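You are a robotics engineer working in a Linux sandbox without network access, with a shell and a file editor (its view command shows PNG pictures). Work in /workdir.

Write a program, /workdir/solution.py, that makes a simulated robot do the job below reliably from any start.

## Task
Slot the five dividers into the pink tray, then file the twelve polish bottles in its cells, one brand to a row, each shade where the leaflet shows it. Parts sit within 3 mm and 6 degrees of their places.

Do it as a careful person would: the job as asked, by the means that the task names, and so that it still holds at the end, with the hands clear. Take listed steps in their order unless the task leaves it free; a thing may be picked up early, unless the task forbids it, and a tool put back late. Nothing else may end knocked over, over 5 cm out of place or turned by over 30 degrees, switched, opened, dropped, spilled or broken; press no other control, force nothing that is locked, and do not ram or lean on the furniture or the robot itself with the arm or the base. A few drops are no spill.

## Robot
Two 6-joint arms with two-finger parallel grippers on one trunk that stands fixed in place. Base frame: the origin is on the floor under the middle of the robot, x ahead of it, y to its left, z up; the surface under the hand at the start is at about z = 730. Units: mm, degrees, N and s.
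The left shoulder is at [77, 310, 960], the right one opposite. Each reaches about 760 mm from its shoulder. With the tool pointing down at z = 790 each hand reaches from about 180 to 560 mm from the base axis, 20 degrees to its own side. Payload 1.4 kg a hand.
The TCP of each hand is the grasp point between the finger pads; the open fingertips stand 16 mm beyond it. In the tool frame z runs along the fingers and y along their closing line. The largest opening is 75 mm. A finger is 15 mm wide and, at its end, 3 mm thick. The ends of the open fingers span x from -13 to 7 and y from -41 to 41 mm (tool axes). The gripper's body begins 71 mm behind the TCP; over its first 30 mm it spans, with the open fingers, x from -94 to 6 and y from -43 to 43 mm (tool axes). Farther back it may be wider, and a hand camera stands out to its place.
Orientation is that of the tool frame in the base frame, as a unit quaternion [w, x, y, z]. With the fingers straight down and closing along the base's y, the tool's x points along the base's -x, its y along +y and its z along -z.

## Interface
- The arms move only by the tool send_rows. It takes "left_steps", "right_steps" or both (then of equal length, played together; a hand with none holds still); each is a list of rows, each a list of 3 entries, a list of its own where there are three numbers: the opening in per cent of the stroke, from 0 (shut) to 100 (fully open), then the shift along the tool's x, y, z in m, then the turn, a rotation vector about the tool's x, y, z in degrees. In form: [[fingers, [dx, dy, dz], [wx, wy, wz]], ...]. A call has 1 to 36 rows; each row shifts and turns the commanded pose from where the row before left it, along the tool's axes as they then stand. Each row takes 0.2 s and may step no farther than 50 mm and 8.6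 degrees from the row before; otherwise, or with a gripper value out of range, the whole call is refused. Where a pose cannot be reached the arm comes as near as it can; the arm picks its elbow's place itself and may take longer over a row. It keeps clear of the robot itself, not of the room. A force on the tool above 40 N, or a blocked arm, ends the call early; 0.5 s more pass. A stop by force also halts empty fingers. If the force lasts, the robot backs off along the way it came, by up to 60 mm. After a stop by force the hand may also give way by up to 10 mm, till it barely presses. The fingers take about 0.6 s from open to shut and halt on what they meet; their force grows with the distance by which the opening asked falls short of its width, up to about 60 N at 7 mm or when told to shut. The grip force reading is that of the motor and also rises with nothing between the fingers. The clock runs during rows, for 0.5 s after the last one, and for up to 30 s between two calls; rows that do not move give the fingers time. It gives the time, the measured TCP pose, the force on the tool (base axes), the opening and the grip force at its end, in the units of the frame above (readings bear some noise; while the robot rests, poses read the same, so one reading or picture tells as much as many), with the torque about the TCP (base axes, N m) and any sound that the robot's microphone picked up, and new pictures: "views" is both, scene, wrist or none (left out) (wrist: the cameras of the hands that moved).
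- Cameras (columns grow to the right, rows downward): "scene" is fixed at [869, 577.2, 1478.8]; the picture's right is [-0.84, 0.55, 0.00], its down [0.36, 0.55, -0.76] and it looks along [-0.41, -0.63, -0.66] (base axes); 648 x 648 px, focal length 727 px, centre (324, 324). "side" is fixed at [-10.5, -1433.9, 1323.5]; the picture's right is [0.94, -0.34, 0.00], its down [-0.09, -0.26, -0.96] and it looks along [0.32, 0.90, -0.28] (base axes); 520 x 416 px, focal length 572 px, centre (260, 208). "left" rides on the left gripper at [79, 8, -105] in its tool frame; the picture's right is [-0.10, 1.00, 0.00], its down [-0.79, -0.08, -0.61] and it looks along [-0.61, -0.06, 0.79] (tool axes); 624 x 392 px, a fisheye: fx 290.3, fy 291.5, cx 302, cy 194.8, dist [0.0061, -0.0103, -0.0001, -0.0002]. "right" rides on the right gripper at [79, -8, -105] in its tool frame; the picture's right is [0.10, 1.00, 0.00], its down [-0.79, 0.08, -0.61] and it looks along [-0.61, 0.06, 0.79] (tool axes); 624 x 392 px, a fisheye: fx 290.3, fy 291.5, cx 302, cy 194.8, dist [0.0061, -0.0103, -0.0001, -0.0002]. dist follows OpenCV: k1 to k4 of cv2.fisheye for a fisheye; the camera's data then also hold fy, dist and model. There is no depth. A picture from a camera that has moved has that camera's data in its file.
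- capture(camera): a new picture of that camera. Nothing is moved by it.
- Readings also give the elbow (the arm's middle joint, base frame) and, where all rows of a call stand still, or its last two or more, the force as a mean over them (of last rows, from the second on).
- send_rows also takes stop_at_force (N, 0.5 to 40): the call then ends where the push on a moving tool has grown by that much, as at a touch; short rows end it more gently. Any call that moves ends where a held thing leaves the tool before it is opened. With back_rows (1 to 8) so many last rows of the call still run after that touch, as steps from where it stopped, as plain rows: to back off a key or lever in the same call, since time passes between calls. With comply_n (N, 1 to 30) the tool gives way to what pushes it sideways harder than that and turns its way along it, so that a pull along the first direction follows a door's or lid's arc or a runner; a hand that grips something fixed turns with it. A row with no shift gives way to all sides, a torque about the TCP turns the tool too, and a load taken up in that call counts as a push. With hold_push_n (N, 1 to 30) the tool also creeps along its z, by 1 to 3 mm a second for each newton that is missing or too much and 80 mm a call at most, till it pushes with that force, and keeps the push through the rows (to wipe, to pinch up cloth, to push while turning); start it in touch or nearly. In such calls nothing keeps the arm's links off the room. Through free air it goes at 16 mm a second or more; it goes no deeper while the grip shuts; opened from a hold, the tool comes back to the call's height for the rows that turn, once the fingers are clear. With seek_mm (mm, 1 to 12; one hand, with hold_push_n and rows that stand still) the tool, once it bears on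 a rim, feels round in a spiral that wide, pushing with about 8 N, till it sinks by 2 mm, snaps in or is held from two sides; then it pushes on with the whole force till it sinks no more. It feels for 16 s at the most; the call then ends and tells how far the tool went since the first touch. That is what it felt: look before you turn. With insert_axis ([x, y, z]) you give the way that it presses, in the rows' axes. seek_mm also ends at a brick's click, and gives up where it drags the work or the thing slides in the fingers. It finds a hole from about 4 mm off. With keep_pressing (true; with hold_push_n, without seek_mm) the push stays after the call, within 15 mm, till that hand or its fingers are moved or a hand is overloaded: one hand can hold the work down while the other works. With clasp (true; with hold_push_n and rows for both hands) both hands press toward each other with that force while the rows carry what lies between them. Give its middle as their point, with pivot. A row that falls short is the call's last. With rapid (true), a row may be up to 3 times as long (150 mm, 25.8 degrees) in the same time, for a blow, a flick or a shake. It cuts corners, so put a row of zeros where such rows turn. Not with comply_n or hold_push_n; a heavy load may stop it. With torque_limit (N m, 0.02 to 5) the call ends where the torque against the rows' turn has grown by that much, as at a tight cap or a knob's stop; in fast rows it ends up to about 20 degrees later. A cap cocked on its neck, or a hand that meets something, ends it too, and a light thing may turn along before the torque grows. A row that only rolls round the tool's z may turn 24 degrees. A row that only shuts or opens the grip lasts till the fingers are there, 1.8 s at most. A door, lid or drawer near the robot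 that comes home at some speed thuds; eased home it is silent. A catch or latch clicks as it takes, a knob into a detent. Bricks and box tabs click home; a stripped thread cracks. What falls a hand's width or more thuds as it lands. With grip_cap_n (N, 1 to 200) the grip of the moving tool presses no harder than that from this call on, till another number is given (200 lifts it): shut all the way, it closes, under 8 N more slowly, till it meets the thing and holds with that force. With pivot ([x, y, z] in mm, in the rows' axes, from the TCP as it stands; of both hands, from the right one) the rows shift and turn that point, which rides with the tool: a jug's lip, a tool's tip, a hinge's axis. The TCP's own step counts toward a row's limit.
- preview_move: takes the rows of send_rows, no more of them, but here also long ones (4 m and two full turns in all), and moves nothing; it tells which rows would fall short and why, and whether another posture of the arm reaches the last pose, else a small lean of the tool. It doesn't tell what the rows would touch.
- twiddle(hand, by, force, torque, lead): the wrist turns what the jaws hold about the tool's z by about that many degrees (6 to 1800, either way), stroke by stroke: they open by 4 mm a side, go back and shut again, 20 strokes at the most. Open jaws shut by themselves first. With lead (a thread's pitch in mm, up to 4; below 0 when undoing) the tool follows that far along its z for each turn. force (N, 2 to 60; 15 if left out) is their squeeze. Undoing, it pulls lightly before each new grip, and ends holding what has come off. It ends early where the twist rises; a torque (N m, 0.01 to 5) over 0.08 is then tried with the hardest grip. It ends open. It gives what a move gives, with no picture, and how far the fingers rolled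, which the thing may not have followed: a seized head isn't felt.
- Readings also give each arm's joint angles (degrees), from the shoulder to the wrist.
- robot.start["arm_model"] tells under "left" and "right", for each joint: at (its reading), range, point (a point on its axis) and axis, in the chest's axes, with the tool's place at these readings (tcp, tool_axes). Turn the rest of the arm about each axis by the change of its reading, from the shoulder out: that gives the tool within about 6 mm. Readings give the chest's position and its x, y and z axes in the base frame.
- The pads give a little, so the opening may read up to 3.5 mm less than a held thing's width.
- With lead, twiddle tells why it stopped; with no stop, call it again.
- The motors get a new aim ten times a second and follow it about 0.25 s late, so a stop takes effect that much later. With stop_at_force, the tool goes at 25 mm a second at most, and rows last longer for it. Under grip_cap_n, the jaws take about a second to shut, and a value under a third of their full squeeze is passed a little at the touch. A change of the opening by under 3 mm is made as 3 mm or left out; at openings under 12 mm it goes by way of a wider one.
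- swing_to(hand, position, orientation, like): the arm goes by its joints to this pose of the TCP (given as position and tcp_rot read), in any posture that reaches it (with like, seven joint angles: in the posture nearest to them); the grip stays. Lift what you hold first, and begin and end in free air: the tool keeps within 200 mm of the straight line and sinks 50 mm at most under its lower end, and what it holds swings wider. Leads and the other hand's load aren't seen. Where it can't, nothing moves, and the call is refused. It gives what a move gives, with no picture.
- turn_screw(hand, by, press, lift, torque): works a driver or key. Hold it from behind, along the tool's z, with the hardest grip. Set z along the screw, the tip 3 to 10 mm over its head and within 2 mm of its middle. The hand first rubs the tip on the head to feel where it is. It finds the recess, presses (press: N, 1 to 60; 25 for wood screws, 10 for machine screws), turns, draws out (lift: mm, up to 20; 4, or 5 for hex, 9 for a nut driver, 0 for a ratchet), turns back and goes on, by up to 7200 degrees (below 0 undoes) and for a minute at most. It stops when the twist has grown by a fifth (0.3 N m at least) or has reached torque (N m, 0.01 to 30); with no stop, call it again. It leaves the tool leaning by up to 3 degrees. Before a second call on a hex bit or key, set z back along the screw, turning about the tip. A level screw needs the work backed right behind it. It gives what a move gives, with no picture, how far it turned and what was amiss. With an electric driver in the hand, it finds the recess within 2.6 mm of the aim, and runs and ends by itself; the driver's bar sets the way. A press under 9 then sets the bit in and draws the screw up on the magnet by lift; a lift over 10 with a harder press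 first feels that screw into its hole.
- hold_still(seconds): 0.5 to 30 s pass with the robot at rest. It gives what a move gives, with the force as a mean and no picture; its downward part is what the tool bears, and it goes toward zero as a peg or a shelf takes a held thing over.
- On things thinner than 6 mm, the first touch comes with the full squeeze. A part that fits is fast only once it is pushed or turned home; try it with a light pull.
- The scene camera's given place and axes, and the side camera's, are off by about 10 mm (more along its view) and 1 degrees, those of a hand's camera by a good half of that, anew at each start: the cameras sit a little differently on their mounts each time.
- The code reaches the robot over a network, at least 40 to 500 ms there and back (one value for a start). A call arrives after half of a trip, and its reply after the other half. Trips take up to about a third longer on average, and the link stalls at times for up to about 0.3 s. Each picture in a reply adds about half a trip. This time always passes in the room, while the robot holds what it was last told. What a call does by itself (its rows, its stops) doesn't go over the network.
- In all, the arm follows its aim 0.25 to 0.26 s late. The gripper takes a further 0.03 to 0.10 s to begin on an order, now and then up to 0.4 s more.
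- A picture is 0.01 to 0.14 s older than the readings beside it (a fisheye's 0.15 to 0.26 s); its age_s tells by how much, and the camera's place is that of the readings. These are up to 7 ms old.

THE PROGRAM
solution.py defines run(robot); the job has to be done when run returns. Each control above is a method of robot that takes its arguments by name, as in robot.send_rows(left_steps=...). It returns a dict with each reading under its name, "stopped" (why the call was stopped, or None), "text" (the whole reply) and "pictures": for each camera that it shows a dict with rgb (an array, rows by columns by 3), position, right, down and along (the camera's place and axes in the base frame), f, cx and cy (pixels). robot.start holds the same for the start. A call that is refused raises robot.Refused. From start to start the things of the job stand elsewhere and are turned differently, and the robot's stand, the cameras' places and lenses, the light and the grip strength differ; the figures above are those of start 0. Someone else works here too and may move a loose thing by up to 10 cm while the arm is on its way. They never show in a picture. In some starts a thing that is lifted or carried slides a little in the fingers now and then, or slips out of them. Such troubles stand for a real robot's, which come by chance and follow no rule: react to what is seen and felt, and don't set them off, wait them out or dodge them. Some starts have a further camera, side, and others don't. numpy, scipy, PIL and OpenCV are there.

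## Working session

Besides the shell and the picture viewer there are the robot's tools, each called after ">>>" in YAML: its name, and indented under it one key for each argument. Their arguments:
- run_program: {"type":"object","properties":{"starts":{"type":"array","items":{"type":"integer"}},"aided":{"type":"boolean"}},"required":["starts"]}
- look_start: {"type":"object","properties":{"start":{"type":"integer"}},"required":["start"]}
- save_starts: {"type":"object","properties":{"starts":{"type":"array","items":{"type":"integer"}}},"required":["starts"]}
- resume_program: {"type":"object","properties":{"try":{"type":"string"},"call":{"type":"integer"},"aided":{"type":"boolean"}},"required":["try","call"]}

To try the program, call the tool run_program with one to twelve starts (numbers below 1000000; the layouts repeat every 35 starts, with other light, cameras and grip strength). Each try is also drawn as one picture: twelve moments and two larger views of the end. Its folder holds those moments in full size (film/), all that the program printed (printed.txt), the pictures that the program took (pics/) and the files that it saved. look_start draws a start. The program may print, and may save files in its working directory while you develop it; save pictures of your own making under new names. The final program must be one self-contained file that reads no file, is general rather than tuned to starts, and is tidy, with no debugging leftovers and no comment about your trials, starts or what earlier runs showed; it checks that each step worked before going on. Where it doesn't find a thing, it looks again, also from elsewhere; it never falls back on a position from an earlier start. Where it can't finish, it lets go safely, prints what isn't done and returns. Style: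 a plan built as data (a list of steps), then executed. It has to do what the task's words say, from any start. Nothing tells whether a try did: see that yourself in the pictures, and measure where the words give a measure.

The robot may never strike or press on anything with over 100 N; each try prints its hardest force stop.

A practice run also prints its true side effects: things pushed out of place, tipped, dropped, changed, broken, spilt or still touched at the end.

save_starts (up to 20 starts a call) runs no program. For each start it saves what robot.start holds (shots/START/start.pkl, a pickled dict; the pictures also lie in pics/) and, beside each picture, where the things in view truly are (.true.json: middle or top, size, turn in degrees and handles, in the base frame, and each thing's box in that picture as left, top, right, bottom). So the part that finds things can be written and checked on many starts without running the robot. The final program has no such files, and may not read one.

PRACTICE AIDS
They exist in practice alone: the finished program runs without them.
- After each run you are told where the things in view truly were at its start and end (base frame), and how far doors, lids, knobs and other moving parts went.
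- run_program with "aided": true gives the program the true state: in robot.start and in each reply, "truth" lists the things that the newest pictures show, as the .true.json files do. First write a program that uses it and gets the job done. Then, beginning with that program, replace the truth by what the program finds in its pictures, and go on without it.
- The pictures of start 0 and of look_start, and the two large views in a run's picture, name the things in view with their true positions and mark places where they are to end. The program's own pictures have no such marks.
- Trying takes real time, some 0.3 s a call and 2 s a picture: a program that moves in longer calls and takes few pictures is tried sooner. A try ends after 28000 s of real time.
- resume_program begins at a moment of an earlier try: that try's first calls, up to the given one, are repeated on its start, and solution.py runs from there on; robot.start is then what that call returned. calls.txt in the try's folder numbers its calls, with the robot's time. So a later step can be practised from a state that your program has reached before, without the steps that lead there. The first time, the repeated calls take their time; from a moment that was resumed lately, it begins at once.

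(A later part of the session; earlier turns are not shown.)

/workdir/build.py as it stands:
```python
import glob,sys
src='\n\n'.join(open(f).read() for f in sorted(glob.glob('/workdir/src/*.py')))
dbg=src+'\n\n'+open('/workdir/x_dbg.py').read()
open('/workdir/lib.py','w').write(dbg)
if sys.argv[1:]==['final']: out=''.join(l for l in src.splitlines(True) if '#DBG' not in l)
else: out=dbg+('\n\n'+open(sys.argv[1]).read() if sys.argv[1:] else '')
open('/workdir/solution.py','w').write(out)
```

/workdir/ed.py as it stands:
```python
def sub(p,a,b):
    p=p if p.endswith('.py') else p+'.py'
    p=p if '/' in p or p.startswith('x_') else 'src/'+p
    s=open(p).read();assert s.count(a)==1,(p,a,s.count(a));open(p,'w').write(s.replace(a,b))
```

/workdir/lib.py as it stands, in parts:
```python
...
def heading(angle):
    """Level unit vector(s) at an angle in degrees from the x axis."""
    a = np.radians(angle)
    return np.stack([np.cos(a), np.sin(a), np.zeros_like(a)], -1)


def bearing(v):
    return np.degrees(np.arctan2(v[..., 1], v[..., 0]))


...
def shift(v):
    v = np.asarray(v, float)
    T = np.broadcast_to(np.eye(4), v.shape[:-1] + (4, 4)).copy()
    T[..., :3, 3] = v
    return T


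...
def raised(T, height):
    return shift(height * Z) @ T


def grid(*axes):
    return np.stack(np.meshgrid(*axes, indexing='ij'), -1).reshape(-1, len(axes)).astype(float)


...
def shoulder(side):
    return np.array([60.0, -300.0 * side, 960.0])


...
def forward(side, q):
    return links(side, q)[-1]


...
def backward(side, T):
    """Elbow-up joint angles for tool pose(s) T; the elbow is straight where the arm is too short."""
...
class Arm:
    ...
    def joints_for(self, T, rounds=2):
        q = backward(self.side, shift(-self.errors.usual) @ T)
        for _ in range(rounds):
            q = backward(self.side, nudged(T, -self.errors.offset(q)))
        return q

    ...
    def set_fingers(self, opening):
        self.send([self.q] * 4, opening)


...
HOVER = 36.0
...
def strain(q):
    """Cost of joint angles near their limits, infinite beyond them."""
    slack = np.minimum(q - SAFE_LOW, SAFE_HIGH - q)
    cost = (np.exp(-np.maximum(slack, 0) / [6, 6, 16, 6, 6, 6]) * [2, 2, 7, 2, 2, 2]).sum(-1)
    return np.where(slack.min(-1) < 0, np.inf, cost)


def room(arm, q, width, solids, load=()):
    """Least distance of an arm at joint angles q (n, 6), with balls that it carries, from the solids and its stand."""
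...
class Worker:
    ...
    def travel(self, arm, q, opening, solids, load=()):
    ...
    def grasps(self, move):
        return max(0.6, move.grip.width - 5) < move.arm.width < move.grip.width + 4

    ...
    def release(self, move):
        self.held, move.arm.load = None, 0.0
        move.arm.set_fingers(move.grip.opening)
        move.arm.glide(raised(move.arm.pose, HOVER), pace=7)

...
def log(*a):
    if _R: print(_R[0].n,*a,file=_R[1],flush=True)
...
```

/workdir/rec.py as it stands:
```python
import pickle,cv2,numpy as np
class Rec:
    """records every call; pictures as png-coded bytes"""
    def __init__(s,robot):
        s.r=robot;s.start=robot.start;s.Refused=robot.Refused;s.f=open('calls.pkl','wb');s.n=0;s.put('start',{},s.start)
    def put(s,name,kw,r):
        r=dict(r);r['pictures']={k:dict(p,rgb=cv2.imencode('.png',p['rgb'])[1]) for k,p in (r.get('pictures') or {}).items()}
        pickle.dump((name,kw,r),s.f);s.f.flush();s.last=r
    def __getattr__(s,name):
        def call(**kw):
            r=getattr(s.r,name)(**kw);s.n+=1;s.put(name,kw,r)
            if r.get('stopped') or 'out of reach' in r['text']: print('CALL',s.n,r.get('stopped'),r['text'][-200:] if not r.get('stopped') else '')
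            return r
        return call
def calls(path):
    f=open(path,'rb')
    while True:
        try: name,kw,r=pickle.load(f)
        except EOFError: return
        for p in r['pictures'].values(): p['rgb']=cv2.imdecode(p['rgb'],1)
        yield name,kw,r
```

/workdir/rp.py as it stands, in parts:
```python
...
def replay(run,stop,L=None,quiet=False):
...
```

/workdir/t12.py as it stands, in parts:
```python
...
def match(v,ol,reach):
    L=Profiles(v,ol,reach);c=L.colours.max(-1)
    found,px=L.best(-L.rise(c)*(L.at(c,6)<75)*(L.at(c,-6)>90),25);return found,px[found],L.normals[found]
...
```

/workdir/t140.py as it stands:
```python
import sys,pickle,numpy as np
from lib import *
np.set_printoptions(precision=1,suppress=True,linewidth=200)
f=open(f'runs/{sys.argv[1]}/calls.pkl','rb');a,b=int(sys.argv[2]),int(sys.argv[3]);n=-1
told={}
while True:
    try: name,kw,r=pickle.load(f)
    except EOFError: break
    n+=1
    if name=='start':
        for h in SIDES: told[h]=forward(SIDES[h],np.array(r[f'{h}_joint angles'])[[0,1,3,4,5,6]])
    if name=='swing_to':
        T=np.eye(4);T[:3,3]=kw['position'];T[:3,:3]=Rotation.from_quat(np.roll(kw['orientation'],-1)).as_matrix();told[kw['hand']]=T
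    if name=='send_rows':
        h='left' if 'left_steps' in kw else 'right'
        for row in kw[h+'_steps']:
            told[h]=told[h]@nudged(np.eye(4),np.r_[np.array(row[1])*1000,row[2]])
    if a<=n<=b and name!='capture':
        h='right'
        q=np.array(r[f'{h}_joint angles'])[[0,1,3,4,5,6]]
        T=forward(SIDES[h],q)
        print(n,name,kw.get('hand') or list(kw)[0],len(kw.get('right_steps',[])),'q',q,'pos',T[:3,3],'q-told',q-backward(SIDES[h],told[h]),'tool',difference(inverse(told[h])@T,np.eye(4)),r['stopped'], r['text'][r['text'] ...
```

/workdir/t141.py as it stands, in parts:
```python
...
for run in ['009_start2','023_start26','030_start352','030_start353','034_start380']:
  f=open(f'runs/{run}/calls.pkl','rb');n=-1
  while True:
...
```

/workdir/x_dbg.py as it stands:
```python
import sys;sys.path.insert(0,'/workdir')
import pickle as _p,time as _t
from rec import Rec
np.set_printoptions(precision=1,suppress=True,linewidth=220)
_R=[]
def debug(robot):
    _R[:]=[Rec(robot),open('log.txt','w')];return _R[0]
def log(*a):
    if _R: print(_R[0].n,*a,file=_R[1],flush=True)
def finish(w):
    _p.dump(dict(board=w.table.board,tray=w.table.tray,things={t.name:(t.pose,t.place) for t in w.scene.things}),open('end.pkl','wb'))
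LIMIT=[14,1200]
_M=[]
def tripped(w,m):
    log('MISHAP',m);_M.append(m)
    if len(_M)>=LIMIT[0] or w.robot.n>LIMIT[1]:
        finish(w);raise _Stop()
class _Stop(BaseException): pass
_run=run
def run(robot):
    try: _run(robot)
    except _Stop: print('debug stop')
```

>>> run_program:
  starts: [352,353,354,371,372,378]
  aided: true

```text
start 352: the program ran to its end; ended at 199 s after 51 calls; force stops 1, the hardest at 40 N; side effects: file long0 is still touched; picture: runs/036_start352/film.png
truly, at the start (base frame, mm): long divider middle [220.0, 220.0, 749.0], turned -90.0 degrees; long divider middle [257.0, 220.0, 749.0], turned -90.0 degrees; short divider middle [207.0, 50.0, 749.0], turned -90.0 degrees; short divider middle [240.0, 50.0, 749.0], turned -90.0 degrees; short divider middle [273.0, 50.0, 749.0], turned -90.0 degrees; polish bottle middle [445.0, -12.0, 776.0], turned 51.0 degrees; polish bottle middle [577.0, 307.0, 746.0], turned -110.0 degrees; polish bottle middle [425.0, -92.0, 776.0], turned -11.0 degrees; polish bottle middle [491.0, 364.0, 776.0], turned 137.0 degrees; polish bottle middle [299.0, 217.0, 778.0], turned -130.0 degrees; polish bottle middle [248.0, -184.0, 772.0], turned 98.0 degrees; polish bottle middle [301.0, 354.0, 778.0], turned -80.0 degrees; polish bottle middle [261.0, -71.0, 778.0], turned 6.0 degrees; polish bottle middle [576.0, -105.0, 743.0], turned -124.0 degrees; polish bottle middle [299.0, 414.0, 772.0], turned -140.0 degrees; polish bottle middle [564.0, -63.0, 743.0], turned -108.0 degrees
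truly, at the end (base frame, mm): long divider middle [222.0, 220.0, 786.0], turned -90.0 degrees; long divider middle [258.0, 220.0, 749.0], turned -90.0 degrees; short divider middle [208.0, 50.0, 749.0], turned -90.0 degrees; short divider middle [241.0, 50.0, 749.0], turned -90.0 degrees; short divider middle [274.0, 50.0, 749.0], turned -90.0 degrees; polish bottle middle [445.0, -12.0, 776.0], turned 51.0 degrees; polish bottle middle [577.0, 307.0, 746.0], turned -110.0 degrees; polish bottle middle [425.0, -92.0, 776.0], turned -11.0 degrees; polish bottle middle [491.0, 364.0, 776.0], turned 137.0 degrees; polish bottle middle [299.0, 217.0, 778.0], turned -130.0 degrees; polish bottle middle [248.0, -184.0, 772.0], turned 98.0 degrees; polish bottle middle [301.0, 354.0, 778.0], turned -80.0 degrees; polish bottle middle [262.0, -71.0, 778.0], turned 6.0 degrees; polish bottle middle [576.0, -105.0, 743.0], turned -124.0 degrees; polish bottle middle [299.0, 414.0, 772.0], turned -140.0 degrees; polish bottle middle [564.0, -63.0, 743.0], turned -108.0 degrees
CALL 36 stopped in row 2 (left hand): the force on the tool passed its limit at 40 N (the readings are from after the stop); the commanded pose is now the measured one 
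Trouble: the left arm stopped short: stopped in row 2 (left hand): the force on the tool passed its limit at 40 N (the readings are from after the stop); the commanded pose is now the measured one
Trouble: the left arm has no free way
Trouble: the left arm has no free way
Trouble: the left arm has no free way
Trouble: the left arm has no free way
Trouble: the left arm has no free way
Trouble: the left arm has no free way
Trouble: the left arm has no free way
Trouble: the left arm has no free way
Trouble: the left arm has no free way
Trouble: the left arm has no free way
Trouble: the left arm has no free way
Trouble: the left arm has no free way
Trouble: the left arm has no free way
debug stop

start 353: the program ran to its end; ended at 1061 s after 431 calls; force stops 0; side effects: none; picture: runs/036_start353/film.png
truly, at the start (base frame, mm): long divider middle [220.0, 70.0, 749.0], turned -90.0 degrees; long divider middle [257.0, 70.0, 749.0], turned -90.0 degrees; short divider middle [207.0, -100.0, 749.0], turned -90.0 degrees; short divider middle [240.0, -100.0, 749.0], turned -90.0 degrees; short divider middle [273.0, -100.0, 749.0], turned -90.0 degrees; polish bottle middle [388.0, -259.0, 776.0], turned -3.0 degrees; polish bottle middle [570.0, -62.0, 745.0], turned -95.0 degrees; polish bottle middle [446.0, -223.0, 776.0], turned -149.0 degrees; polish bottle middle [390.0, 225.0, 776.0], turned -76.0 degrees; polish bottle middle [309.0, 60.0, 778.0], turned 111.0 degrees; polish bottle middle [283.0, -362.0, 772.0], turned 21.0 degrees; polish bottle middle [483.0, 179.0, 778.0], turned -55.0 degrees; polish bottle middle [214.0, -206.0, 778.0], turned 26.0 degrees; polish bottle middle [559.0, -271.0, 766.0], turned -170.0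 degrees; polish bottle middle [299.0, 216.0, 772.0], turned -166.0 degrees; polish bottle middle [520.0, -179.0, 766.0], turned -176.0 degrees
truly, at the end (base frame, mm): long divider middle [382.0, -18.0, 753.0], turned -90.0 degrees; long divider middle [423.0, -18.0, 753.0], turned -90.0 degrees; short divider middle [402.0, -60.0, 753.0], turned -180.0 degrees; short divider middle [403.0, 22.0, 753.0], turned 0.0 degrees; short divider middle [403.0, -19.0, 753.0], turned 0.0 degrees; polish bottle middle [443.0, 43.0, 780.0], turned 92.0 degrees; polish bottle middle [444.0, 2.0, 780.0], turned 90.0 degrees; polish bottle middle [445.0, -39.0, 780.0], turned -90.0 degrees; polish bottle middle [443.0, -80.0, 780.0], turned -90.0 degrees; polish bottle middle [403.0, 43.0, 782.0], turned -8.0 degrees; polish bottle middle [404.0, 3.0, 782.0], turned 126.0 degrees; polish bottle middle [403.0, -40.0, 782.0], turned -25.0 degrees; polish bottle middle [403.0, -82.0, 782.0], turned 41.0 degrees; polish bottle middle [363.0, 44.0, 776.0], turned -179.0 degrees; polish bottle middle [361.0, 1.0, 776.0], turned -180.0 degrees; polish bottle middle [361.0, -39.0, 776.0], turned -179.0 degrees
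All dividers and bottles are in their places.

start 354: the program ran to its end; ended at 1389 s after 554 calls; force stops 0; side effects: none; picture: runs/036_start354/film.png
truly, at the start (base frame, mm): long divider middle [270.0, 20.0, 749.0], turned -90.0 degrees; long divider middle [307.0, 20.0, 749.0], turned -90.0 degrees; short divider middle [257.0, -150.0, 749.0], turned -90.0 degrees; short divider middle [290.0, -150.0, 749.0], turned -90.0 degrees; short divider middle [323.0, -150.0, 749.0], turned -90.0 degrees; polish bottle middle [440.0, -230.0, 776.0], turned -90.0 degrees; polish bottle middle [516.0, 86.0, 776.0], turned 31.0 degrees; polish bottle middle [441.0, -318.0, 776.0], turned -104.0 degrees; polish bottle middle [510.0, 153.0, 776.0], turned -39.0 degrees; polish bottle middle [370.0, 100.0, 778.0], turned -104.0 degrees; polish bottle middle [302.0, -351.0, 778.0], turned -53.0 degrees; polish bottle middle [533.0, 216.0, 778.0], turned 22.0 degrees; polish bottle middle [491.0, -411.0, 742.0], turned -180.0 degrees; polish bottle middle [615.0, -322.0, 743.0], turned -155.0 degrees; polish bottle middle [391.0, 157.0, 772.0], turned 72.0 degrees; polish bottle middle [536.0, -239.0, 772.0], turned -38.0 degrees
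truly, at the end (base frame, mm): long divider middle [473.0, -69.0, 753.0], turned -90.0 degrees; long divider middle [433.0, -69.0, 753.0], turned -90.0 degrees; short divider middle [453.0, -110.0, 753.0], turned -180.0 degrees; short divider middle [453.0, -69.0, 753.0], turned -180.0 degrees; short divider middle [453.0, -27.0, 753.0], turned -180.0 degrees; polish bottle middle [494.0, -8.0, 780.0], turned -89.0 degrees; polish bottle middle [495.0, -48.0, 780.0], turned 93.0 degrees; polish bottle middle [493.0, -89.0, 780.0], turned -91.0 degrees; polish bottle middle [493.0, -130.0, 780.0], turned -89.0 degrees; polish bottle middle [453.0, -7.0, 782.0], turned -149.0 degrees; polish bottle middle [453.0, -49.0, 782.0], turned -52.0 degrees; polish bottle middle [453.0, -89.0, 782.0], turned -37.0 degrees; polish bottle middle [454.0, -131.0, 782.0], turned 162.0 degrees; polish bottle middle [411.0, -7.0, 776.0], turned -179.0 degrees; polish bottle middle [412.0, -49.0, 776.0], turned 179.0 degrees; polish bottle middle [414.0, -90.0, 776.0], turned 1.0 degrees
Trouble: the fingers missed the yellow
All dividers and bottles are in their places.

start 371: the program ran to its end; ended at 1379 s after 606 calls; force stops 0; side effects: none; picture: runs/036_start371/film.png
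truly, at the start (base frame, mm): long divider middle [370.0, 170.0, 749.0], turned -90.0 degrees; long divider middle [407.0, 170.0, 749.0], turned -90.0 degrees; short divider middle [357.0, 0.0, 749.0], turned -90.0 degrees; short divider middle [390.0, 0.0, 749.0], turned -90.0 degrees; short divider middle [423.0, 0.0, 749.0], turned -90.0 degrees; polish bottle middle [540.0, -80.0, 776.0], turned -90.0 degrees; polish bottle middle [652.0, 143.0, 776.0], turned 171.0 degrees; polish bottle middle [700.0, -41.0, 745.0], turned 145.0 degrees; polish bottle middle [540.0, 325.0, 776.0], turned -76.0 degrees; polish bottle middle [457.0, 247.0, 778.0], turned 119.0 degrees; polish bottle middle [411.0, -261.0, 772.0], turned -144.0 degrees; polish bottle middle [626.0, 368.0, 778.0], turned -99.0 degrees; polish bottle middle [371.0, -114.0, 778.0], turned -86.0 degrees; polish bottle middle [601.0, -189.0, 772.0], turned 46.0 degrees; polish bottle middle [469.0, 338.0, 772.0], turned 39.0 degrees; polish bottle middle [627.0, -124.0, 772.0], turned 156.0 degrees
truly, at the end (base frame, mm): long divider middle [497.0, 89.0, 753.0], turned -89.0 degrees; long divider middle [537.0, 90.0, 753.0], turned -89.0 degrees; short divider middle [518.0, 48.0, 753.0], turned 1.0 degrees; short divider middle [517.0, 131.0, 753.0], turned 1.0 degrees; short divider middle [517.0, 89.0, 753.0], turned 1.0 degrees; polish bottle middle [558.0, 152.0, 780.0], turned -90.0 degrees; polish bottle middle [558.0, 111.0, 780.0], turned 90.0 degrees; polish bottle middle [559.0, 68.0, 780.0], turned 90.0 degrees; polish bottle middle [557.0, 29.0, 780.0], turned -89.0 degrees; polish bottle middle [516.0, 151.0, 782.0], turned 165.0 degrees; polish bottle middle [517.0, 109.0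, 782.0], turned -69.0 degrees; polish bottle middle [519.0, 68.0, 782.0], turned -98.0 degrees; polish bottle middle [518.0, 28.0, 782.0], turned -41.0 degrees; polish bottle middle [475.0, 150.0, 776.0], turned -179.0 degrees; polish bottle middle [476.0, 108.0, 776.0], turned 1.0 degrees; polish bottle middle [476.0, 68.0, 776.0], turned 176.0 degrees
Trouble: the fingers did not get round the pink
All dividers and bottles are in their places.

start 372: the program ran to its end; ended at 1144 s after 491 calls; force stops 0; side effects: none; picture: runs/036_start372/film.png
truly, at the start (base frame, mm): long divider middle [270.0, 120.0, 749.0], turned -90.0 degrees; long divider middle [307.0, 120.0, 749.0], turned -90.0 degrees; short divider middle [257.0, -50.0, 749.0], turned -90.0 degrees; short divider middle [290.0, -50.0, 749.0], turned -90.0 degrees; short divider middle [323.0, -50.0, 749.0], turned -90.0 degrees; polish bottle middle [590.0, -129.0, 770.0], turned -91.0 degrees; polish bottle middle [464.0, 213.0, 776.0], turned -99.0 degrees; polish bottle middle [450.0, -182.0, 776.0], turned -137.0 degrees; polish bottle middle [416.0, 279.0, 776.0], turned 179.0 degrees; polish bottle middle [345.0, 141.0, 778.0], turned -59.0 degrees; polish bottle middle [376.0, -297.0, 772.0], turned -109.0 degrees; polish bottle middle [542.0, 301.0, 778.0], turned 29.0 degrees; polish bottle middle [520.0, -244.0, 778.0], turned -39.0 degrees; polish bottle middle [516.0, -167.0, 772.0], turned 15.0 degrees; polish bottle middle [345.0, 292.0, 772.0], turned 152.0 degrees; polish bottle middle [586.0, -191.0, 766.0], turned -10.0 degrees
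truly, at the end (base frame, mm): long divider middle [470.0, 35.0, 753.0], turned -90.0 degrees; long divider middle [429.0, 35.0, 753.0], turned -90.0 degrees; short divider middle [449.0, -6.0, 753.0], turned 0.0 degrees; short divider middle [449.0, 35.0, 753.0], turned 0.0 degrees; short divider middle [449.0, 77.0, 753.0], turned 0.0 degrees; polish bottle middle [489.0, 96.0, 780.0], turned -91.0 degrees; polish bottle middle [490.0, 57.0, 780.0], turned -90.0 degrees; polish bottle middle [490.0, 14.0, 780.0], turned -91.0 degrees; polish bottle middle [490.0, -25.0, 780.0], turned 91.0 degrees; polish bottle middle [451.0, 96.0, 782.0], turned 168.0 degrees; polish bottle middle [450.0, 56.0, 782.0], turned -34.0 degrees; polish bottle middle [449.0, 13.0, 782.0], turned 13.0 degrees; polish bottle middle [449.0, -26.0, 782.0], turned -53.0 degrees; polish bottle middle [409.0, 95.0, 776.0], turned -179.0 degrees; polish bottle middle [408.0, 56.0, 776.0], turned 180.0 degrees; polish bottle middle [408.0, 14.0, 776.0], turned 0.0 degrees
All dividers and bottles are in their places.

start 378: the program ran to its end; ended at 1296 s after 536 calls; force stops 0; side effects: none; picture: runs/036_start378/film.png
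truly, at the start (base frame, mm): long divider middle [370.0, 20.0, 749.0], turned -90.0 degrees; long divider middle [407.0, 20.0, 749.0], turned -90.0 degrees; short divider middle [357.0, -150.0, 749.0], turned -90.0 degrees; short divider middle [390.0, -150.0, 749.0], turned -90.0 degrees; short divider middle [423.0, -150.0, 749.0], turned -90.0 degrees; polish bottle middle [582.0, -236.0, 776.0], turned 3.0 degrees; polish bottle middle [609.0, 123.0, 776.0], turned -28.0 degrees; polish bottle middle [540.0, -305.0, 776.0], turned -104.0 degrees; polish bottle middle [517.0, 192.0, 776.0], turned 8.0 degrees; polish bottle middle [444.0, -63.0, 778.0], turned -86.0 degrees; polish bottle middle [428.0, -353.0, 778.0], turned 107.0 degrees; polish bottle middle [610.0, 175.0, 778.0], turned -104.0 degrees; polish bottle middle [398.0, -254.0, 778.0], turned 163.0 degrees; polish bottle middle [705.0, -262.0, 766.0], turned -36.0 degrees; polish bottle middle [437.0, 148.0, 772.0], turned -126.0 degrees; polish bottle middle [645.0, -263.0, 772.0], turned -172.0 degrees
truly, at the end (base frame, mm): long divider middle [534.0, -68.0, 753.0], turned -89.0 degrees; long divider middle [492.0, -69.0, 753.0], turned -89.0 degrees; short divider middle [512.0, -27.0, 753.0], turned -179.0 degrees; short divider middle [513.0, -69.0, 753.0], turned -179.0 degrees; short divider middle [513.0, -109.0, 753.0], turned -179.0 degrees; polish bottle middle [554.0, -7.0, 780.0], turned 90.0 degrees; polish bottle middle [555.0, -48.0, 780.0], turned -91.0 degrees; polish bottle middle [555.0, -88.0, 780.0], turned -89.0 degrees; polish bottle middle [554.0, -130.0, 780.0], turned 87.0 degrees; polish bottle middle [512.0, -6.0, 782.0], turned 154.0 degrees; polish bottle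 middle [514.0, -49.0, 782.0], turned -147.0 degrees; polish bottle middle [512.0, -89.0, 782.0], turned -163.0 degrees; polish bottle middle [514.0, -130.0, 782.0], turned -121.0 degrees; polish bottle middle [471.0, -7.0, 776.0], turned 0.0 degrees; polish bottle middle [472.0, -48.0, 776.0], turned -179.0 degrees; polish bottle middle [472.0, -89.0, 776.0], turned -179.0 degrees
Trouble: the pink is not where it was
Trouble: the pink is not where it was
All dividers and bottles are in their places.
```

```bash
cd /workdir; export OMP_NUM_THREADS=1 OPENBLAS_NUM_THREADS=1; python3 ev.py 036; ./lg 036_start352 20 52 | cut -c1-200; sed -i "s/h='right'\$/h=sys.argv[4] if len(sys.argv)>4 else 'right'/" t140.py; python3 t140.py 036_start352 28 42 left | cut -c1-220
```

```text
036_start352 5d 11b yaw -39: OUT OUT OUT OUT OUT OUT OUT OUT OUT OUT OUT
036_start353 5d 11b yaw 0: 0.6/2 0.4/0 1.4/0 0.6/0 0.4 1.8 1.0 1.9 1.8/1 1.1/0 0.6/1
036_start354 5d 11b yaw 0: 0.7/1 1.0/3 1.0/-1 1.0/1 0.3 0.7 0.3 1.2 1.0/1 0.7/-1 2.1/1
036_start371 5d 11b yaw 1: 1.0/-1 0.4/-1 1.7/-1 2.3/0 0.2 0.9 1.7 0.3 0.2/0 1.2/0 0.6/-5
036_start372 5d 11b yaw 0: 1.4/-1 1.3/0 0.7/-1 1.3/1 1.9 0.9 1.7 0.4 1.9/1 0.4/0 0.7/0
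036_start378 5d 11b yaw 1: 1.5/-1 1.8/-2 0.9/0 1.2/-4 0.9 1.9 1.2 0.2 0.7/-1 0.8/0 0.6/0
28 MOVE long divider 1 left 3.4 grip [22.8 0 28] [-0.1 0 -1] to [418.5 132.5 740] [0 0 1]
34 look left b0.40 t0.88 trim [0 -0.9 -0.1 0 0 0] tray [59.7 1 0.1]
34 recognise long divider 1 [0.2 0.6 0 0 0 0.1] 0.86 80
35 take long divider 1 miss [-0.2 -1.2 0 0.3 0.1 0.2] q [28.3 7 155.9 15.5 83.8 -64.6]
36 MISHAP the left arm stopped short: stopped in row 2 (left hand): the force on the tool passed its limit at 40 N (the readings are from after the stop); the commanded pose is now the measured one
39 MOVE long divider 1 left 4.7 grip [-22.8 0 28] [0.1 0 -1] to [418.2 133 740] [0 0 1]
39 MISHAP the left arm has no free way
40 MOVE long divider 1 left 4.7 grip [-22.8 0 28] [0.1 0 -1] to [418.2 133 740] [0 0 1]
40 MISHAP the left arm has no free way
41 MOVE long divider 1 left 4.7 grip [-22.8 0 28] [0.1 0 -1] to [418.2 133 740] [0 0 1]
41 MISHAP the left arm has no free way
42 MOVE long divider 1 left 4.7 grip [-22.8 0 28] [0.1 0 -1] to [418.2 133 740] [0 0 1]
42 MISHAP the left arm has no free way
43 MOVE long divider 1 left 4.7 grip [-22.8 0 28] [0.1 0 -1] to [418.2 133 740] [0 0 1]
43 MISHAP the left arm has no free way
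44 MOVE long divider 1 left 4.7 grip [-22.8 0 28] [0.1 0 -1] to [418.2 133 740] [0 0 1]
44 MISHAP the left arm has no free way
45 MOVE long divider 1 left 4.7 grip [-22.8 0 28] [0.1 0 -1] to [418.2 133 740] [0 0 1]
45 MISHAP the left arm has no free way
46 MOVE long divider 1 left 4.7 grip [-22.8 0 28] [0.1 0 -1] to [418.2 133 740] [0 0 1]
46 MISHAP the left arm has no free way
47 MOVE long divider 1 left 4.7 grip [-22.8 0 28] [0.1 0 -1] to [418.2 133 740] [0 0 1]
47 MISHAP the left arm has no free way
48 MOVE long divider 1 left 4.7 grip [-22.8 0 28] [0.1 0 -1] to [418.2 133 740] [0 0 1]
48 MISHAP the left arm has no free way
49 MOVE long divider 1 left 4.7 grip [-22.8 0 28] [0.1 0 -1] to [418.2 133 740] [0 0 1]
49 MISHAP the left arm has no free way
50 MOVE long divider 1 left 4.7 grip [-22.8 0 28] [0.1 0 -1] to [418.2 133 740] [0 0 1]
50 MISHAP the left arm has no free way
51 MOVE long divider 1 left 4.7 grip [-22.8 0 28] [0.1 0 -1] to [418.2 133 740] [0 0 1]
51 MISHAP the left arm has no free way
29 send_rows right_steps 24 q [-45.   13.6  89.2  77.   90.    0.2] pos [266.  505.7 980.4] q-told [ 0.   0.1 -0.2 -0.1  0.   0.2] tool [-1.1 -0.2 -0.4  0.  -0.2 -0.2] None 
30 swing_to right 0 q [-45.   13.6  89.2  77.   90.    0.2] pos [266.  505.7 980.4] q-told [ 0.   0.1 -0.2 -0.1  0.   0.2] tool [-1.1 -0.2 -0.4  0.  -0.2 -0.2] None 
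31 send_rows left_steps 0 q [-45.   13.5  89.2  76.9  90.1   0.2] pos [266.  506.2 980.8] q-told [ 0.   0.1 -0.1 -0.   0.1 -0.1] tool [-0.6  0.2 -0.1 -0.1 -0.1  0.1] None 
32 send_rows left_steps 0 q [ 28.8  -3.3 151.5  30.2  83.7 -64.2] pos [221.4 235.4 802.9] q-told [-0.  -0.5 -0.6  1.1  0.4  0.6] tool [ 0.3  1.  -3.5 -0.2  0.3 -0.6] None 
33 send_rows left_steps 0 q [ 28.9  -2.3 152.4  28.3  83.7 -64.2] pos [220.1 235.8 797.2] q-told [ 0.1 -0.6 -0.4  1.   0.4  0.6] tool [ 0.2  0.5 -3.2 -0.2  0.3 -0.5] None 
35 send_rows left_steps 0 q [ 28.3   7.  155.9  15.5  83.8 -64.6] pos [219.5 238.6 761.5] q-told [ 0.5 -0.5 -0.4  0.8  0.1  0.3] tool [-1.9  0.6 -2.2 -0.1  0.1  0.1] None 
36 send_rows left_steps 0 q [ 28.2   6.9 155.8  15.5  84.1 -64.6] pos [221.  239.1 762. ] q-told [-0.1 -0.1 -0.1  0.   0.3 -0. ] tool [ 0.4  1.2 -0.6 -0.3  0.2 -0. ] stopped in row 2 (left hand): the force on the tool pa
37 send_rows left_steps 0 q [ 27.9  -3.3 152.8  28.1  84.  -64.8] pos [222.7 239.  798.8] q-told [ 0.   0.5  0.6 -0.9  0.2  0.2] tool [ 1.6 -1.9  3.1  0.1  0.3 -0.2] None 
38 swing_to left 0 q [ 28.   -3.2 152.8  28.   84.1 -64.8] pos [222.8 238.9 798.6] q-told [ 0.1  0.1 -0.  -0.1  0.1  0. ] tool [-0.2  0.1  0.2 -0.   0.1  0.1] None 
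39 swing_to right 0 q [ 28.   -3.2 152.8  28.   84.1 -64.8] pos [222.8 238.9 798.6] q-told [ 0.1  0.1 -0.  -0.1  0.1  0. ] tool [-0.2  0.1  0.2 -0.   0.1  0.1] None 
40 swing_to left 0 q [ 27.9  -3.2 152.8  28.   84.1 -64.8] pos [223.  239.2 798.6] q-told [-0.1  0.   0.  -0.  -0.   0. ] tool [ 0.2  0.1 -0.  -0.  -0.  -0.1] None 
41 swing_to left 0 q [ 27.9  -3.2 152.8  28.   84.  -64.8] pos [222.8 238.9 798.5] q-told [-0.   0.   0.  -0.  -0.1 -0. ] tool [-0.1 -0.1  0.1  0.  -0.1 -0. ] None 
42 swing_to left 0 q [ 27.9  -3.2 152.8  28.   84.  -64.8] pos [222.8 238.9 798.5] q-told [ 0.  0.  0. -0. -0. -0.] tool [-0.  -0.1  0.1  0.  -0.   0. ] None 
```

View /workdir/runs/036_start352/film.png

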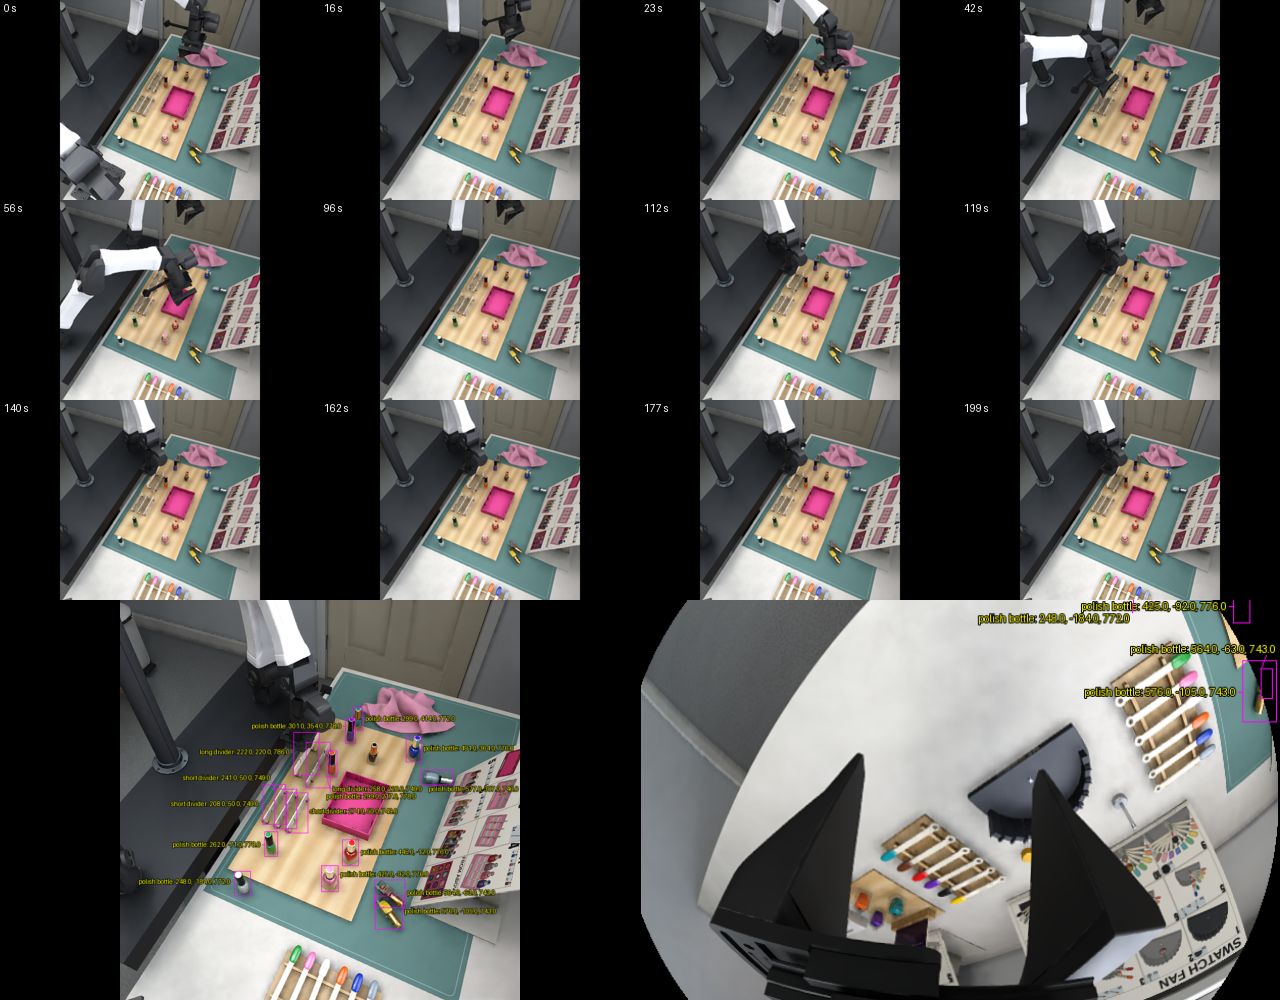

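```bash
cd /workdir; export OMP_NUM_THREADS=1 OPENBLAS_NUM_THREADS=1; cat > t143.py <<'E'
import sys,rp,numpy as np,pickle
from rec import calls
run='036_start352'
for n,(nm,k,r) in enumerate(calls(f'runs/{run}/calls.pkl')):
    if 34<=n<=38: print(n,nm,r.get('left_wrist_force'),r.get('left_width'),r.get('left_finger_force'),[ (t['centre'],t['yaw'],t['tilt']) for t in r.get('truth') or [] if 'long' in t['name']])
L=rp.own(run)
got=[]
R=L.route
def route(*a):
    r=R(*a)
    if r is None: got.append(a)
    return r
L.route=route
w=rp.replay(run,40,L,True)
arm,goal,width,solids,load=got[0]
print(arm.link,goal,width,arm.opening,L.room(arm,np.array([arm.link,goal]),np.array([arm.opening,width]),solids))
pose=L.forward(arm.side,arm.link);inward=-L.heading(L.bearing(pose[:3,3]-L.shoulder(arm.side)))
for up in (0,25,55,90,140):
  for back in (-120,-60,0,25):
    a=L.backward(arm.side,L.shift(up*L.Z+back*inward)@pose);b=L.backward(arm.side,L.shift(up*L.Z+back*inward)@L.forward(arm.side,goal))
    q=np.linspace(a,b,30)
    print(up,back,L.strain(np.array([a,b])),L.room(arm,q,width,solids).min())
E
python3 t143.py
```

```text
34 capture None None None [([220.0, 220.0, 749.0], -90.0, 0), ([257.0, 220.0, 749.0], -90.0, 0)]
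35 send_rows [0.8, -1.9, 1.9] 15.0 0.1 [([220.0, 220.0, 749.0], -90.0, 0), ([257.0, 220.0, 749.0], -90.0, 0)]
36 send_rows [0.0, 0.0, 1.8] 1.5 58.8 [([220.0, 221.0, 749.0], -90.0, 0), ([258.0, 220.0, 749.0], -90.0, 0)]
37 send_rows [0.3, -1.6, -3.2] 1.5 58.8 [([222.0, 220.0, 786.0], -90.0, 1), ([258.0, 220.0, 749.0], -90.0, 0)]
38 swing_to [0.9, -0.1, 0.4] 1.5 58.6 [([222.0, 220.0, 786.0], -90.0, 1), ([258.0, 220.0, 749.0], -90.0, 0)]
Trouble: the left arm stopped short: stopped in row 2 (left hand): the force on the tool passed its limit at 40 N (the readings are from after the stop); the commanded pose is now the measured one
Trouble: the left arm has no free way
Trouble: the left arm has no free way
[ 28.   -3.2 152.8  28.   84.  -64.8] [ 23.8  -2.8 152.7  32.7  92.8 110.9] 15.0 0.0 [17.1 13.7]
0 -120 [0.4 1.2] -1.9745454905388868
0 -60 [0.9 1.8] -3.6859483783142313
0 0 [2.1 3.1] -14.780956912020315
0 25 [2.9 4. ] -39.66414758934276
25 -120 [0.3 1.1] 0.2862870911391022
25 -60 [0.8 1.7] 1.0197311358688568
25 0 [1.7 2.8] -14.780955871080671
25 25 [2.4 3.5] -39.66414719614049
55 -120 [0.3 1.1] 21.483282845403107
55 -60 [0.6 1.5] 20.609360680627933
55 0 [1.3 2.3] -14.780957747316755
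55 25 [1.8 2.9] -39.66416108247143
90 -120 [0.2 1. ] 44.0
90 -60 [0.5 1.4] 44.0
90 0 [0.9 2. ] -14.780972427499876
90 25 [1.2 2.3] -39.66419923887352
140 -120 [0.2 1.1] 44.0
140 -60 [0.3 1.3] 44.0
140 0 [0.6 1.8] -13.566282231097755
140 25 [0.8 2.1] -18.47018854453995
```

```bash
cd /workdir; export OMP_NUM_THREADS=1 OPENBLAS_NUM_THREADS=1; ls e2*.py; cat > e24.py <<'E'
from ed import sub
sub('m_space','grid([0, 25, 55, 90, 140], [0, 25, 60, 120])','grid([0, 25, 55, 90, 140], [0, 25, 60, 120, -60])')
sub('o_worker','''        arm.set_fingers(0)
        log('width''','''        with suppress(Mishap):
            arm.set_fingers(0)
        log('width''')
sub('o_worker','''        if not self.grasps(move):
            self.release(move)
''','''        if arm.adrift or not self.grasps(move):
            self.release(move)
''')
sub('o_worker','''        pose = raised(move.thing.pose @ move.grip.taking, HOVER)
        self.travel(move.arm, move.arm.joints_for(pose), move.grip.opening, self.scene.solids())
''','''        goal = move.thing.pose @ move.grip.taking
        try:
            self.travel(move.arm, move.arm.joints_for(raised(goal, HOVER)), move.grip.opening, self.scene.solids())
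        except Mishap:
            move.thing.tried.append(goal)
            raise
''')
E
python3 e24.py && python3 build.py
./lg 036_start378 0 999 | grep -B9 -A6 MISHAP | grep -v " look " | cut -c1-160; ./lg 036_start354 0 999 | grep -B7 -A4 MISHAP | cut -c1-160;  ./lg 036_start371 0 999 | grep -B6 -A3 MISHAP | cut -c1-160
```

```text
e2.py
e20.py
e21.py
e22.py
e23.py
139 recognise short divider 2 [0.4 0.1 -0.3 0 -0.3 0.1] 0.95 212
139 recognise short divider 3 [0 -0.1 0.2 0 0.1 0.1] 0.93 204
139 CHECK [] [True, True, True, True] [0.1 0.3 0.4 0.5 0.1]
139 DONE is_standing red [231.7 0.6]
139 DONE is_standing grey [178.7 0.6]
145 recognise pink [-39.4 25.3 0 0 0 -173.6] 0.10 306
145 MISHAP the pink is not where it was
172 recognise red [0 0.8 0 0 0 0] 0.61 371
172 recognise grey [0.2 0.5 0 0 0 0] 0.38 508
172 recognise blue [0.6 -0.2 0 0 0 0] 0.64 252
172 recognise orange [-0.6 0.1 0 0 0 0] 0.68 272
172 recognise white [-2.2 0.8 6 0 0 0] 0.48 231
172 recognise purple [0.3 0.3 0 0 0 0] 0.58 434
172 recognise green [-0.1 -0.1 0 0 0 0] 0.74 247
172 recognise yellow [0.4 0.4 0 0 0 0] 0.62 269
172 recognise teal [1.4 1.3 0 0 0 0] 0.72 158
172 recognise brown [0.4 0.6 0 0 0 0] 0.77 384
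172 recognise black [0.2 0.6 0 0 0 0] 0.61 371
180 recognise pink [-20.1 2 0 0 0 -60.5] 0.11 313
180 MISHAP the pink is not where it was
208 recognise red [0.3 0 0 0 0 0] 0.65 385
208 recognise grey [0.2 -0.3 0 0 0 0] 0.40 508
208 recognise blue [0 0.1 0 0 0 0] 0.65 252
208 recognise orange [0.2 0 0 0 0 0] 0.65 291
208 recognise white [0.3 -0.1 0 0 0 0] 0.50 237
208 recognise purple [0.1 -0.1 0 0 0 0] 0.62 430
178 look right b0.59 t0.00 trim [-0.1 0.2 -0.4 0.3 0 0] tray [59.6 -4.2 0.2]
178 recognise yellow [-0.6 0 0 0 0 1] 0.45 247
178 MOVE yellow right 14.4 grip [-10.7 0 41.6] [0.8 0 0.6] to [306 133.8 749] [0.5 0.9 0]
181 look right b0.30 t0.49 trim [0.3 -0.2 -0.6 0.1 0.1 0] tray [59 -3.7 0.3]
181 recognise yellow [-0.9 -1.2 0 0 0 0] 0.51 63
182 take yellow miss [-0.7 -1 -1.3 0.2 0.2 0] q [-7.4 59.2 73.7 15.1 65.7 -29.4]
183 width 21.9/17.0
185 MISHAP the fingers missed the yellow
189 look right b0.72 t0.00 trim [-0.1 0 -0.1 0 0.1 0] tray [59 -3.7 0.3]
191 look right b0.63 t0.00 trim [0 -0.1 0 0 0 0] tray [59 -3.7 0.3]
193 look right b0.57 t0.00 trim [-0.1 0.1 -0.4 0.1 0 0] tray [59 -3.7 0.3]
193 recognise yellow [1.7 -0.2 0 0 0 -0.3] 0.47 247
169 look right b0.81 t0.00 trim [0.3 0 -0.5 0 -0.1 0] tray [23 3.7 0.6]
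169 recognise pink [3.8 2.2 0 0 0 1] 0.57 281
172 look right b0.07 t0.20 trim [9.9 -0.9 -8.2 -0.3 1.1 -0.2] tray [21.5 5.4 1]
173 take pink miss [3.3 3.8 0.8 -0.6 0.2 0.1] q [18.9 74.7 50.2 10.7 72.4 -43.3]
175 take pink miss [-3.6 -2.7 -1.4 0 -0.1 0] q [18.8 74.6 48.9 11.5 72.8 -43.2]
177 take pink miss [-4.3 -3.5 -1.3 0 -0.1 -0.1] q [18.7 74.8 48.3 12 72.8 -43.3]
178 MISHAP the fingers did not get round the pink
182 look right b0.72 t0.50 trim [0.4 -1.1 -1.1 0 0 0] tray [21.5 5.4 1]
184 look right b0.72 t0.80 trim [1.5 -1.3 0.3 0.1 0.1 0.2] tray [22.8 3.9 0.6]
186 look right b0.81 t0.00 trim [0.2 0 -0.4 0 -0.1 0] tray [22.8 3.9 0.6]
```

```bash
cd /workdir; cat > t144.py <<'E'
import glob,re,numpy as np,sys
rows=[]
for d in sorted(glob.glob('runs/03[3-9]_start*')):
    for l in open(d+'/log.txt'):
        m=re.match(r'(\d+) look (\w+) b(\S+) t(\S+) trim \[(.*?)\] tray \[(.*)\]',l)
        if m: rows.append((d[5:],int(m[1]),float(m[3]),float(m[4]),np.array(m[5].split(),float),np.array(m[6].split(),float)))
print(len(rows))
b=np.array([r[2] for r in rows]);t=np.array([r[3] for r in rows]);n=np.array([np.linalg.norm(r[4][:3]) for r in rows])
for nm,k in (('unplaced',((b<=0.45)&(t<=0.45))|(b<=0.2)),('weak',(b>0.2)&(b<0.45)&(t>0.45)),('notray',(b>0.45)&(t<=0.45)),('good',(b>0.45)&(t>0.45))):
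    print(nm,k.sum(),np.percentile(n[k],[50,90,99,100]).round(1))
for r,x in zip(rows,n):
    if x>4: print(r)
E
python3 t144.py; grep -n "found" runs/036_start378/log.txt | grep -i "pink\|None" | cut -c1-150; cat src/l_search.py
```

```text
3393
unplaced 122 [ 1.2  2.4 11.5 14.2]
weak 207 [0.7 1.9 3.6 5. ]
notray 891 [0.5 1.6 2.6 3.4]
good 2150 [0.7 1.6 2.7 6.3]
('034_start382', 146, 0.4, 0.38, array([ 2.7,  3.1, -0.5,  0.3,  0.1,  0.1]), array([60.9,  0.4, -0.2]))
('035_start351', 73, 0.74, 0.87, array([ 2.2, -5.9, -0.8,  0. ,  0.5, -0.3]), array([18.5, -0.7, -9.3]))
('035_start351', 319, 0.17, 0.29, array([ 5.8, -1.7, -1. , -0.1,  1.1, -0.2]), array([18.7, -3.2, -0.8]))
('036_start353', 163, 0.43, 0.49, array([ 2.3, -4.1, -0.4,  0.3,  0. ,  0.3]), array([58.9, -9.3,  0.6]))
('036_start354', 196, 0.21, 0.71, array([ 2.2, -3.6, -2.7,  0.6,  0.2,  0.3]), array([60.6,  2.1, -1.6]))
('036_start371', 162, 0.04, 0.42, array([11.6,  0.7, -8.2, -0.2,  1.1,  0. ]), array([22.2,  3.6,  1.1]))
('036_start371', 172, 0.07, 0.2, array([ 9.9, -0.9, -8.2, -0.3,  1.1, -0.2]), array([21.5,  5.4,  1. ]))
('036_start371', 199, 0.01, 0.21, array([ 2.2, -0.2, -3.7, -0.2,  0.9,  0. ]), array([21.4,  5. ,  1.1]))
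8:28 found pink (array([427.8, 277.4, 744.8]), array([-0.8,  0.6, -0. ]))
150:172 found pink (array([621.5, 269.7, 744.8]), array([-0.4,  0.9, -0. ]))
167:208 found pink (array([ 519.1, -323.8,  776. ]), array([-0., -0.,  1.]))
# ------------------------------------------------------- looking for bottles


def likeness(shape, poses, views):
    """For each pose, how much the colours in the views are those of the bottle's parts there, and not beside it."""
    total, weight = np.zeros((2, len(poses)))
    height, radius, angle, share = shape.brand.marks.T
    axis, middle = poses[:, None, :3, 2], apply(poses, height[:, None] * Z)
    ahead, aside = (radius[:, None] * heading(angle)).T[:2, :, None]
    for view in views:
        sight = unit(view.eye - middle[:, :1])
        across = unit(np.cross(axis, sight))
        pixels = view.project(middle + ahead * np.cross(across, axis) + aside * across)
        shown = share * view.shows(pixels) * (((sight * axis).sum(-1) > 0.3) | (height < shape.brand.height - 1))
        shown *= min(view.scale_at(middle[0, 0]), 1.5) ** 2
        total += (shown * shape.odds[shape.brand.mark_parts, palette_index(view.colours(pixels))]).sum(1)
        weight += np.maximum(shown, 0).sum(1)
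    return total / (weight + 0.2)


class Floor:
    """The area in which things may be, with the colours that the views show at several heights over it."""
    CELL = 4.0

    def __init__(self, views, board, sheet):
        along, across = np.arange(-190, 341, self.CELL), np.arange(-420, 421, self.CELL)
        self.points = apply(board, grid(along, across, [-BOARD_TOP])).reshape(len(along), -1, 3)
        foot = apply(inverse(sheet @ inverse(Leaflet.FOOT)), self.points)
        self.open = (foot[..., 0] < 0) | (np.abs(foot[..., 1]) > Leaflet.HALF_WIDTH)
        self.views, self.levels = views, {}

    def evidence(self, odds, height, size):
        """Map of how well the views agree, at a height, on colours with high odds."""
        if height not in self.levels:
            points = self.points + height * Z
            pixels = [view.project(points) for view in self.views]
            self.levels[height] = (np.int16([palette_index(view.colours(at)) for view, at in zip(self.views, pixels)]),
                                   np.float32([view.shows(at) * np.minimum(view.scale_at(points), 1.5) ** 2
                                               for view, at in zip(self.views, pixels)]))
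        index, weight = self.levels[height]
        return cv2.blur((odds[index] * weight).sum(0) / (weight.sum(0) + 0.1), (size, size))

    def peaks(self, evidence, count):
        evidence = evidence * self.open
        evidence *= evidence >= cv2.dilate(evidence, np.ones((7, 7), np.uint8))
        return self.points.reshape(-1, 3)[np.argsort(-evidence.ravel())[:count]]

    def standing_spots(self, shape):
        liquid, cap, _, disc = shape.odds
        stack = self.evidence(liquid, 760, 4) * self.evidence(cap, 790, 2) * self.evidence(disc, 733 + shape.brand.height, 2)
        return self.peaks(stack - cv2.blur(stack, (15, 15)), 10)

    def lying_spots(self, shape):
        neck = self.evidence(shape.odds[1], 746, 3) if 'cap' in shape.tones else self.evidence(shape.odds[2], 746, 2)
        neck = cv2.morphologyEx(neck, cv2.MORPH_TOPHAT, np.ones((7, 7), np.uint8))
        near = cv2.dilate(neck, cv2.getStructuringElement(cv2.MORPH_ELLIPSE, (19, 19)))
        return self.peaks(self.evidence(shape.odds[0], 746, 5) * near, 8)


def standing_guesses(shape, spots, views, table):
    """The likeliest upright poses near the spots."""
    near = spots[:, None] + grid(np.arange(-6, 7, 3), np.arange(-6, 7, 3), [0])
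    poses = shift(near * [1, 1, 0] + table.footing(near)[..., None] * Z)
    return likeliest(shape, poses, views, 10)


def lying_guesses(shape, spots, views, table):
    """The likeliest poses, each pointing another way, in which a bottle lies or leans with its liquid near the spots."""
    azimuth, swing, rise, x, y = grid(np.arange(0, 360, 30), [-8, 8], [0, 20], np.arange(-15, 16, 5), np.arange(-15, 16, 5)).T
    guesses = []
    for spot in spots:
        near = spot * [1, 1, 0] + np.c_[x, y, 0 * x]
        height = table.footing(near) + shape.brand.half[0] * np.cos(np.radians(rise)) + LIQUID_HEIGHT * np.sin(np.radians(rise))
        poses = shift(near + height[:, None] * Z) @ turn(2, azimuth + swing) @ turn(1, 90 - rise) @ shift(-LIQUID_HEIGHT * Z)
        guesses += likeliest(shape, poses.reshape(12, -1, 4, 4), views, 6)
    return likeliest(shape, np.array(guesses)[:, None], views, 18)


def likeliest(shape, groups, views, count):
    """The best pose of each of the best groups of poses."""
    scores = likeness(shape, groups.reshape(-1, 4, 4), views).reshape(len(groups), -1)
    return [groups[k, scores[k].argmax()] for k in np.argsort(-scores.max(1))[:count]]


def find_bottles(sought, taken, views, table, sheet):
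    """Poses of the sought shades, wherever they stand or lie outside the taken poses; those that aren't plain to see are left out.

    Each shade comes with the poses at which a close look has missed it, and counts for less there."""
    floor, sightings, found = Floor(views, table.board, sheet), [], {}

    def overlaps(pose, others):
        return sum(np.linalg.norm(apply(other, [[24], [60]] * Z) - apply(pose, LIQUID_HEIGHT * Z), axis=1).min() < 20 for other in others)

    def rank(sighting):
        score, name, pose = sighting
        return -score * 0.4 ** overlaps(pose, sought[name])

    for spots, guesses, least in ((floor.standing_spots, standing_guesses, 0.17), (floor.lying_spots, lying_guesses, 0.07)):
        wanting = {BOTTLES[name].brand for name in sought if name not in found}
        for shape in [BOTTLES[name] for name in sought if BOTTLES[name].brand in wanting]:
            for guess in guesses(shape, spots(shape), views, table):
                pose, match = shape.fit(guess, closest(views, apply(guess, shape.middle)), table)
                sightings += [(likeness(BOTTLES[name], pose[None], views)[0] * match.share, name, pose)
                              for name in sought if BOTTLES[name].brand is shape.brand]
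        found = {}
        find_bottles.all=sightings;find_bottles.sc={} #DBG
        for score, name, pose in sorted(sightings, key=rank):
            if score > least and name not in found and not overlaps(pose, [*taken, *found.values()]):
                found[name] = pose
                find_bottles.sc[name]=score #DBG
    return found
```

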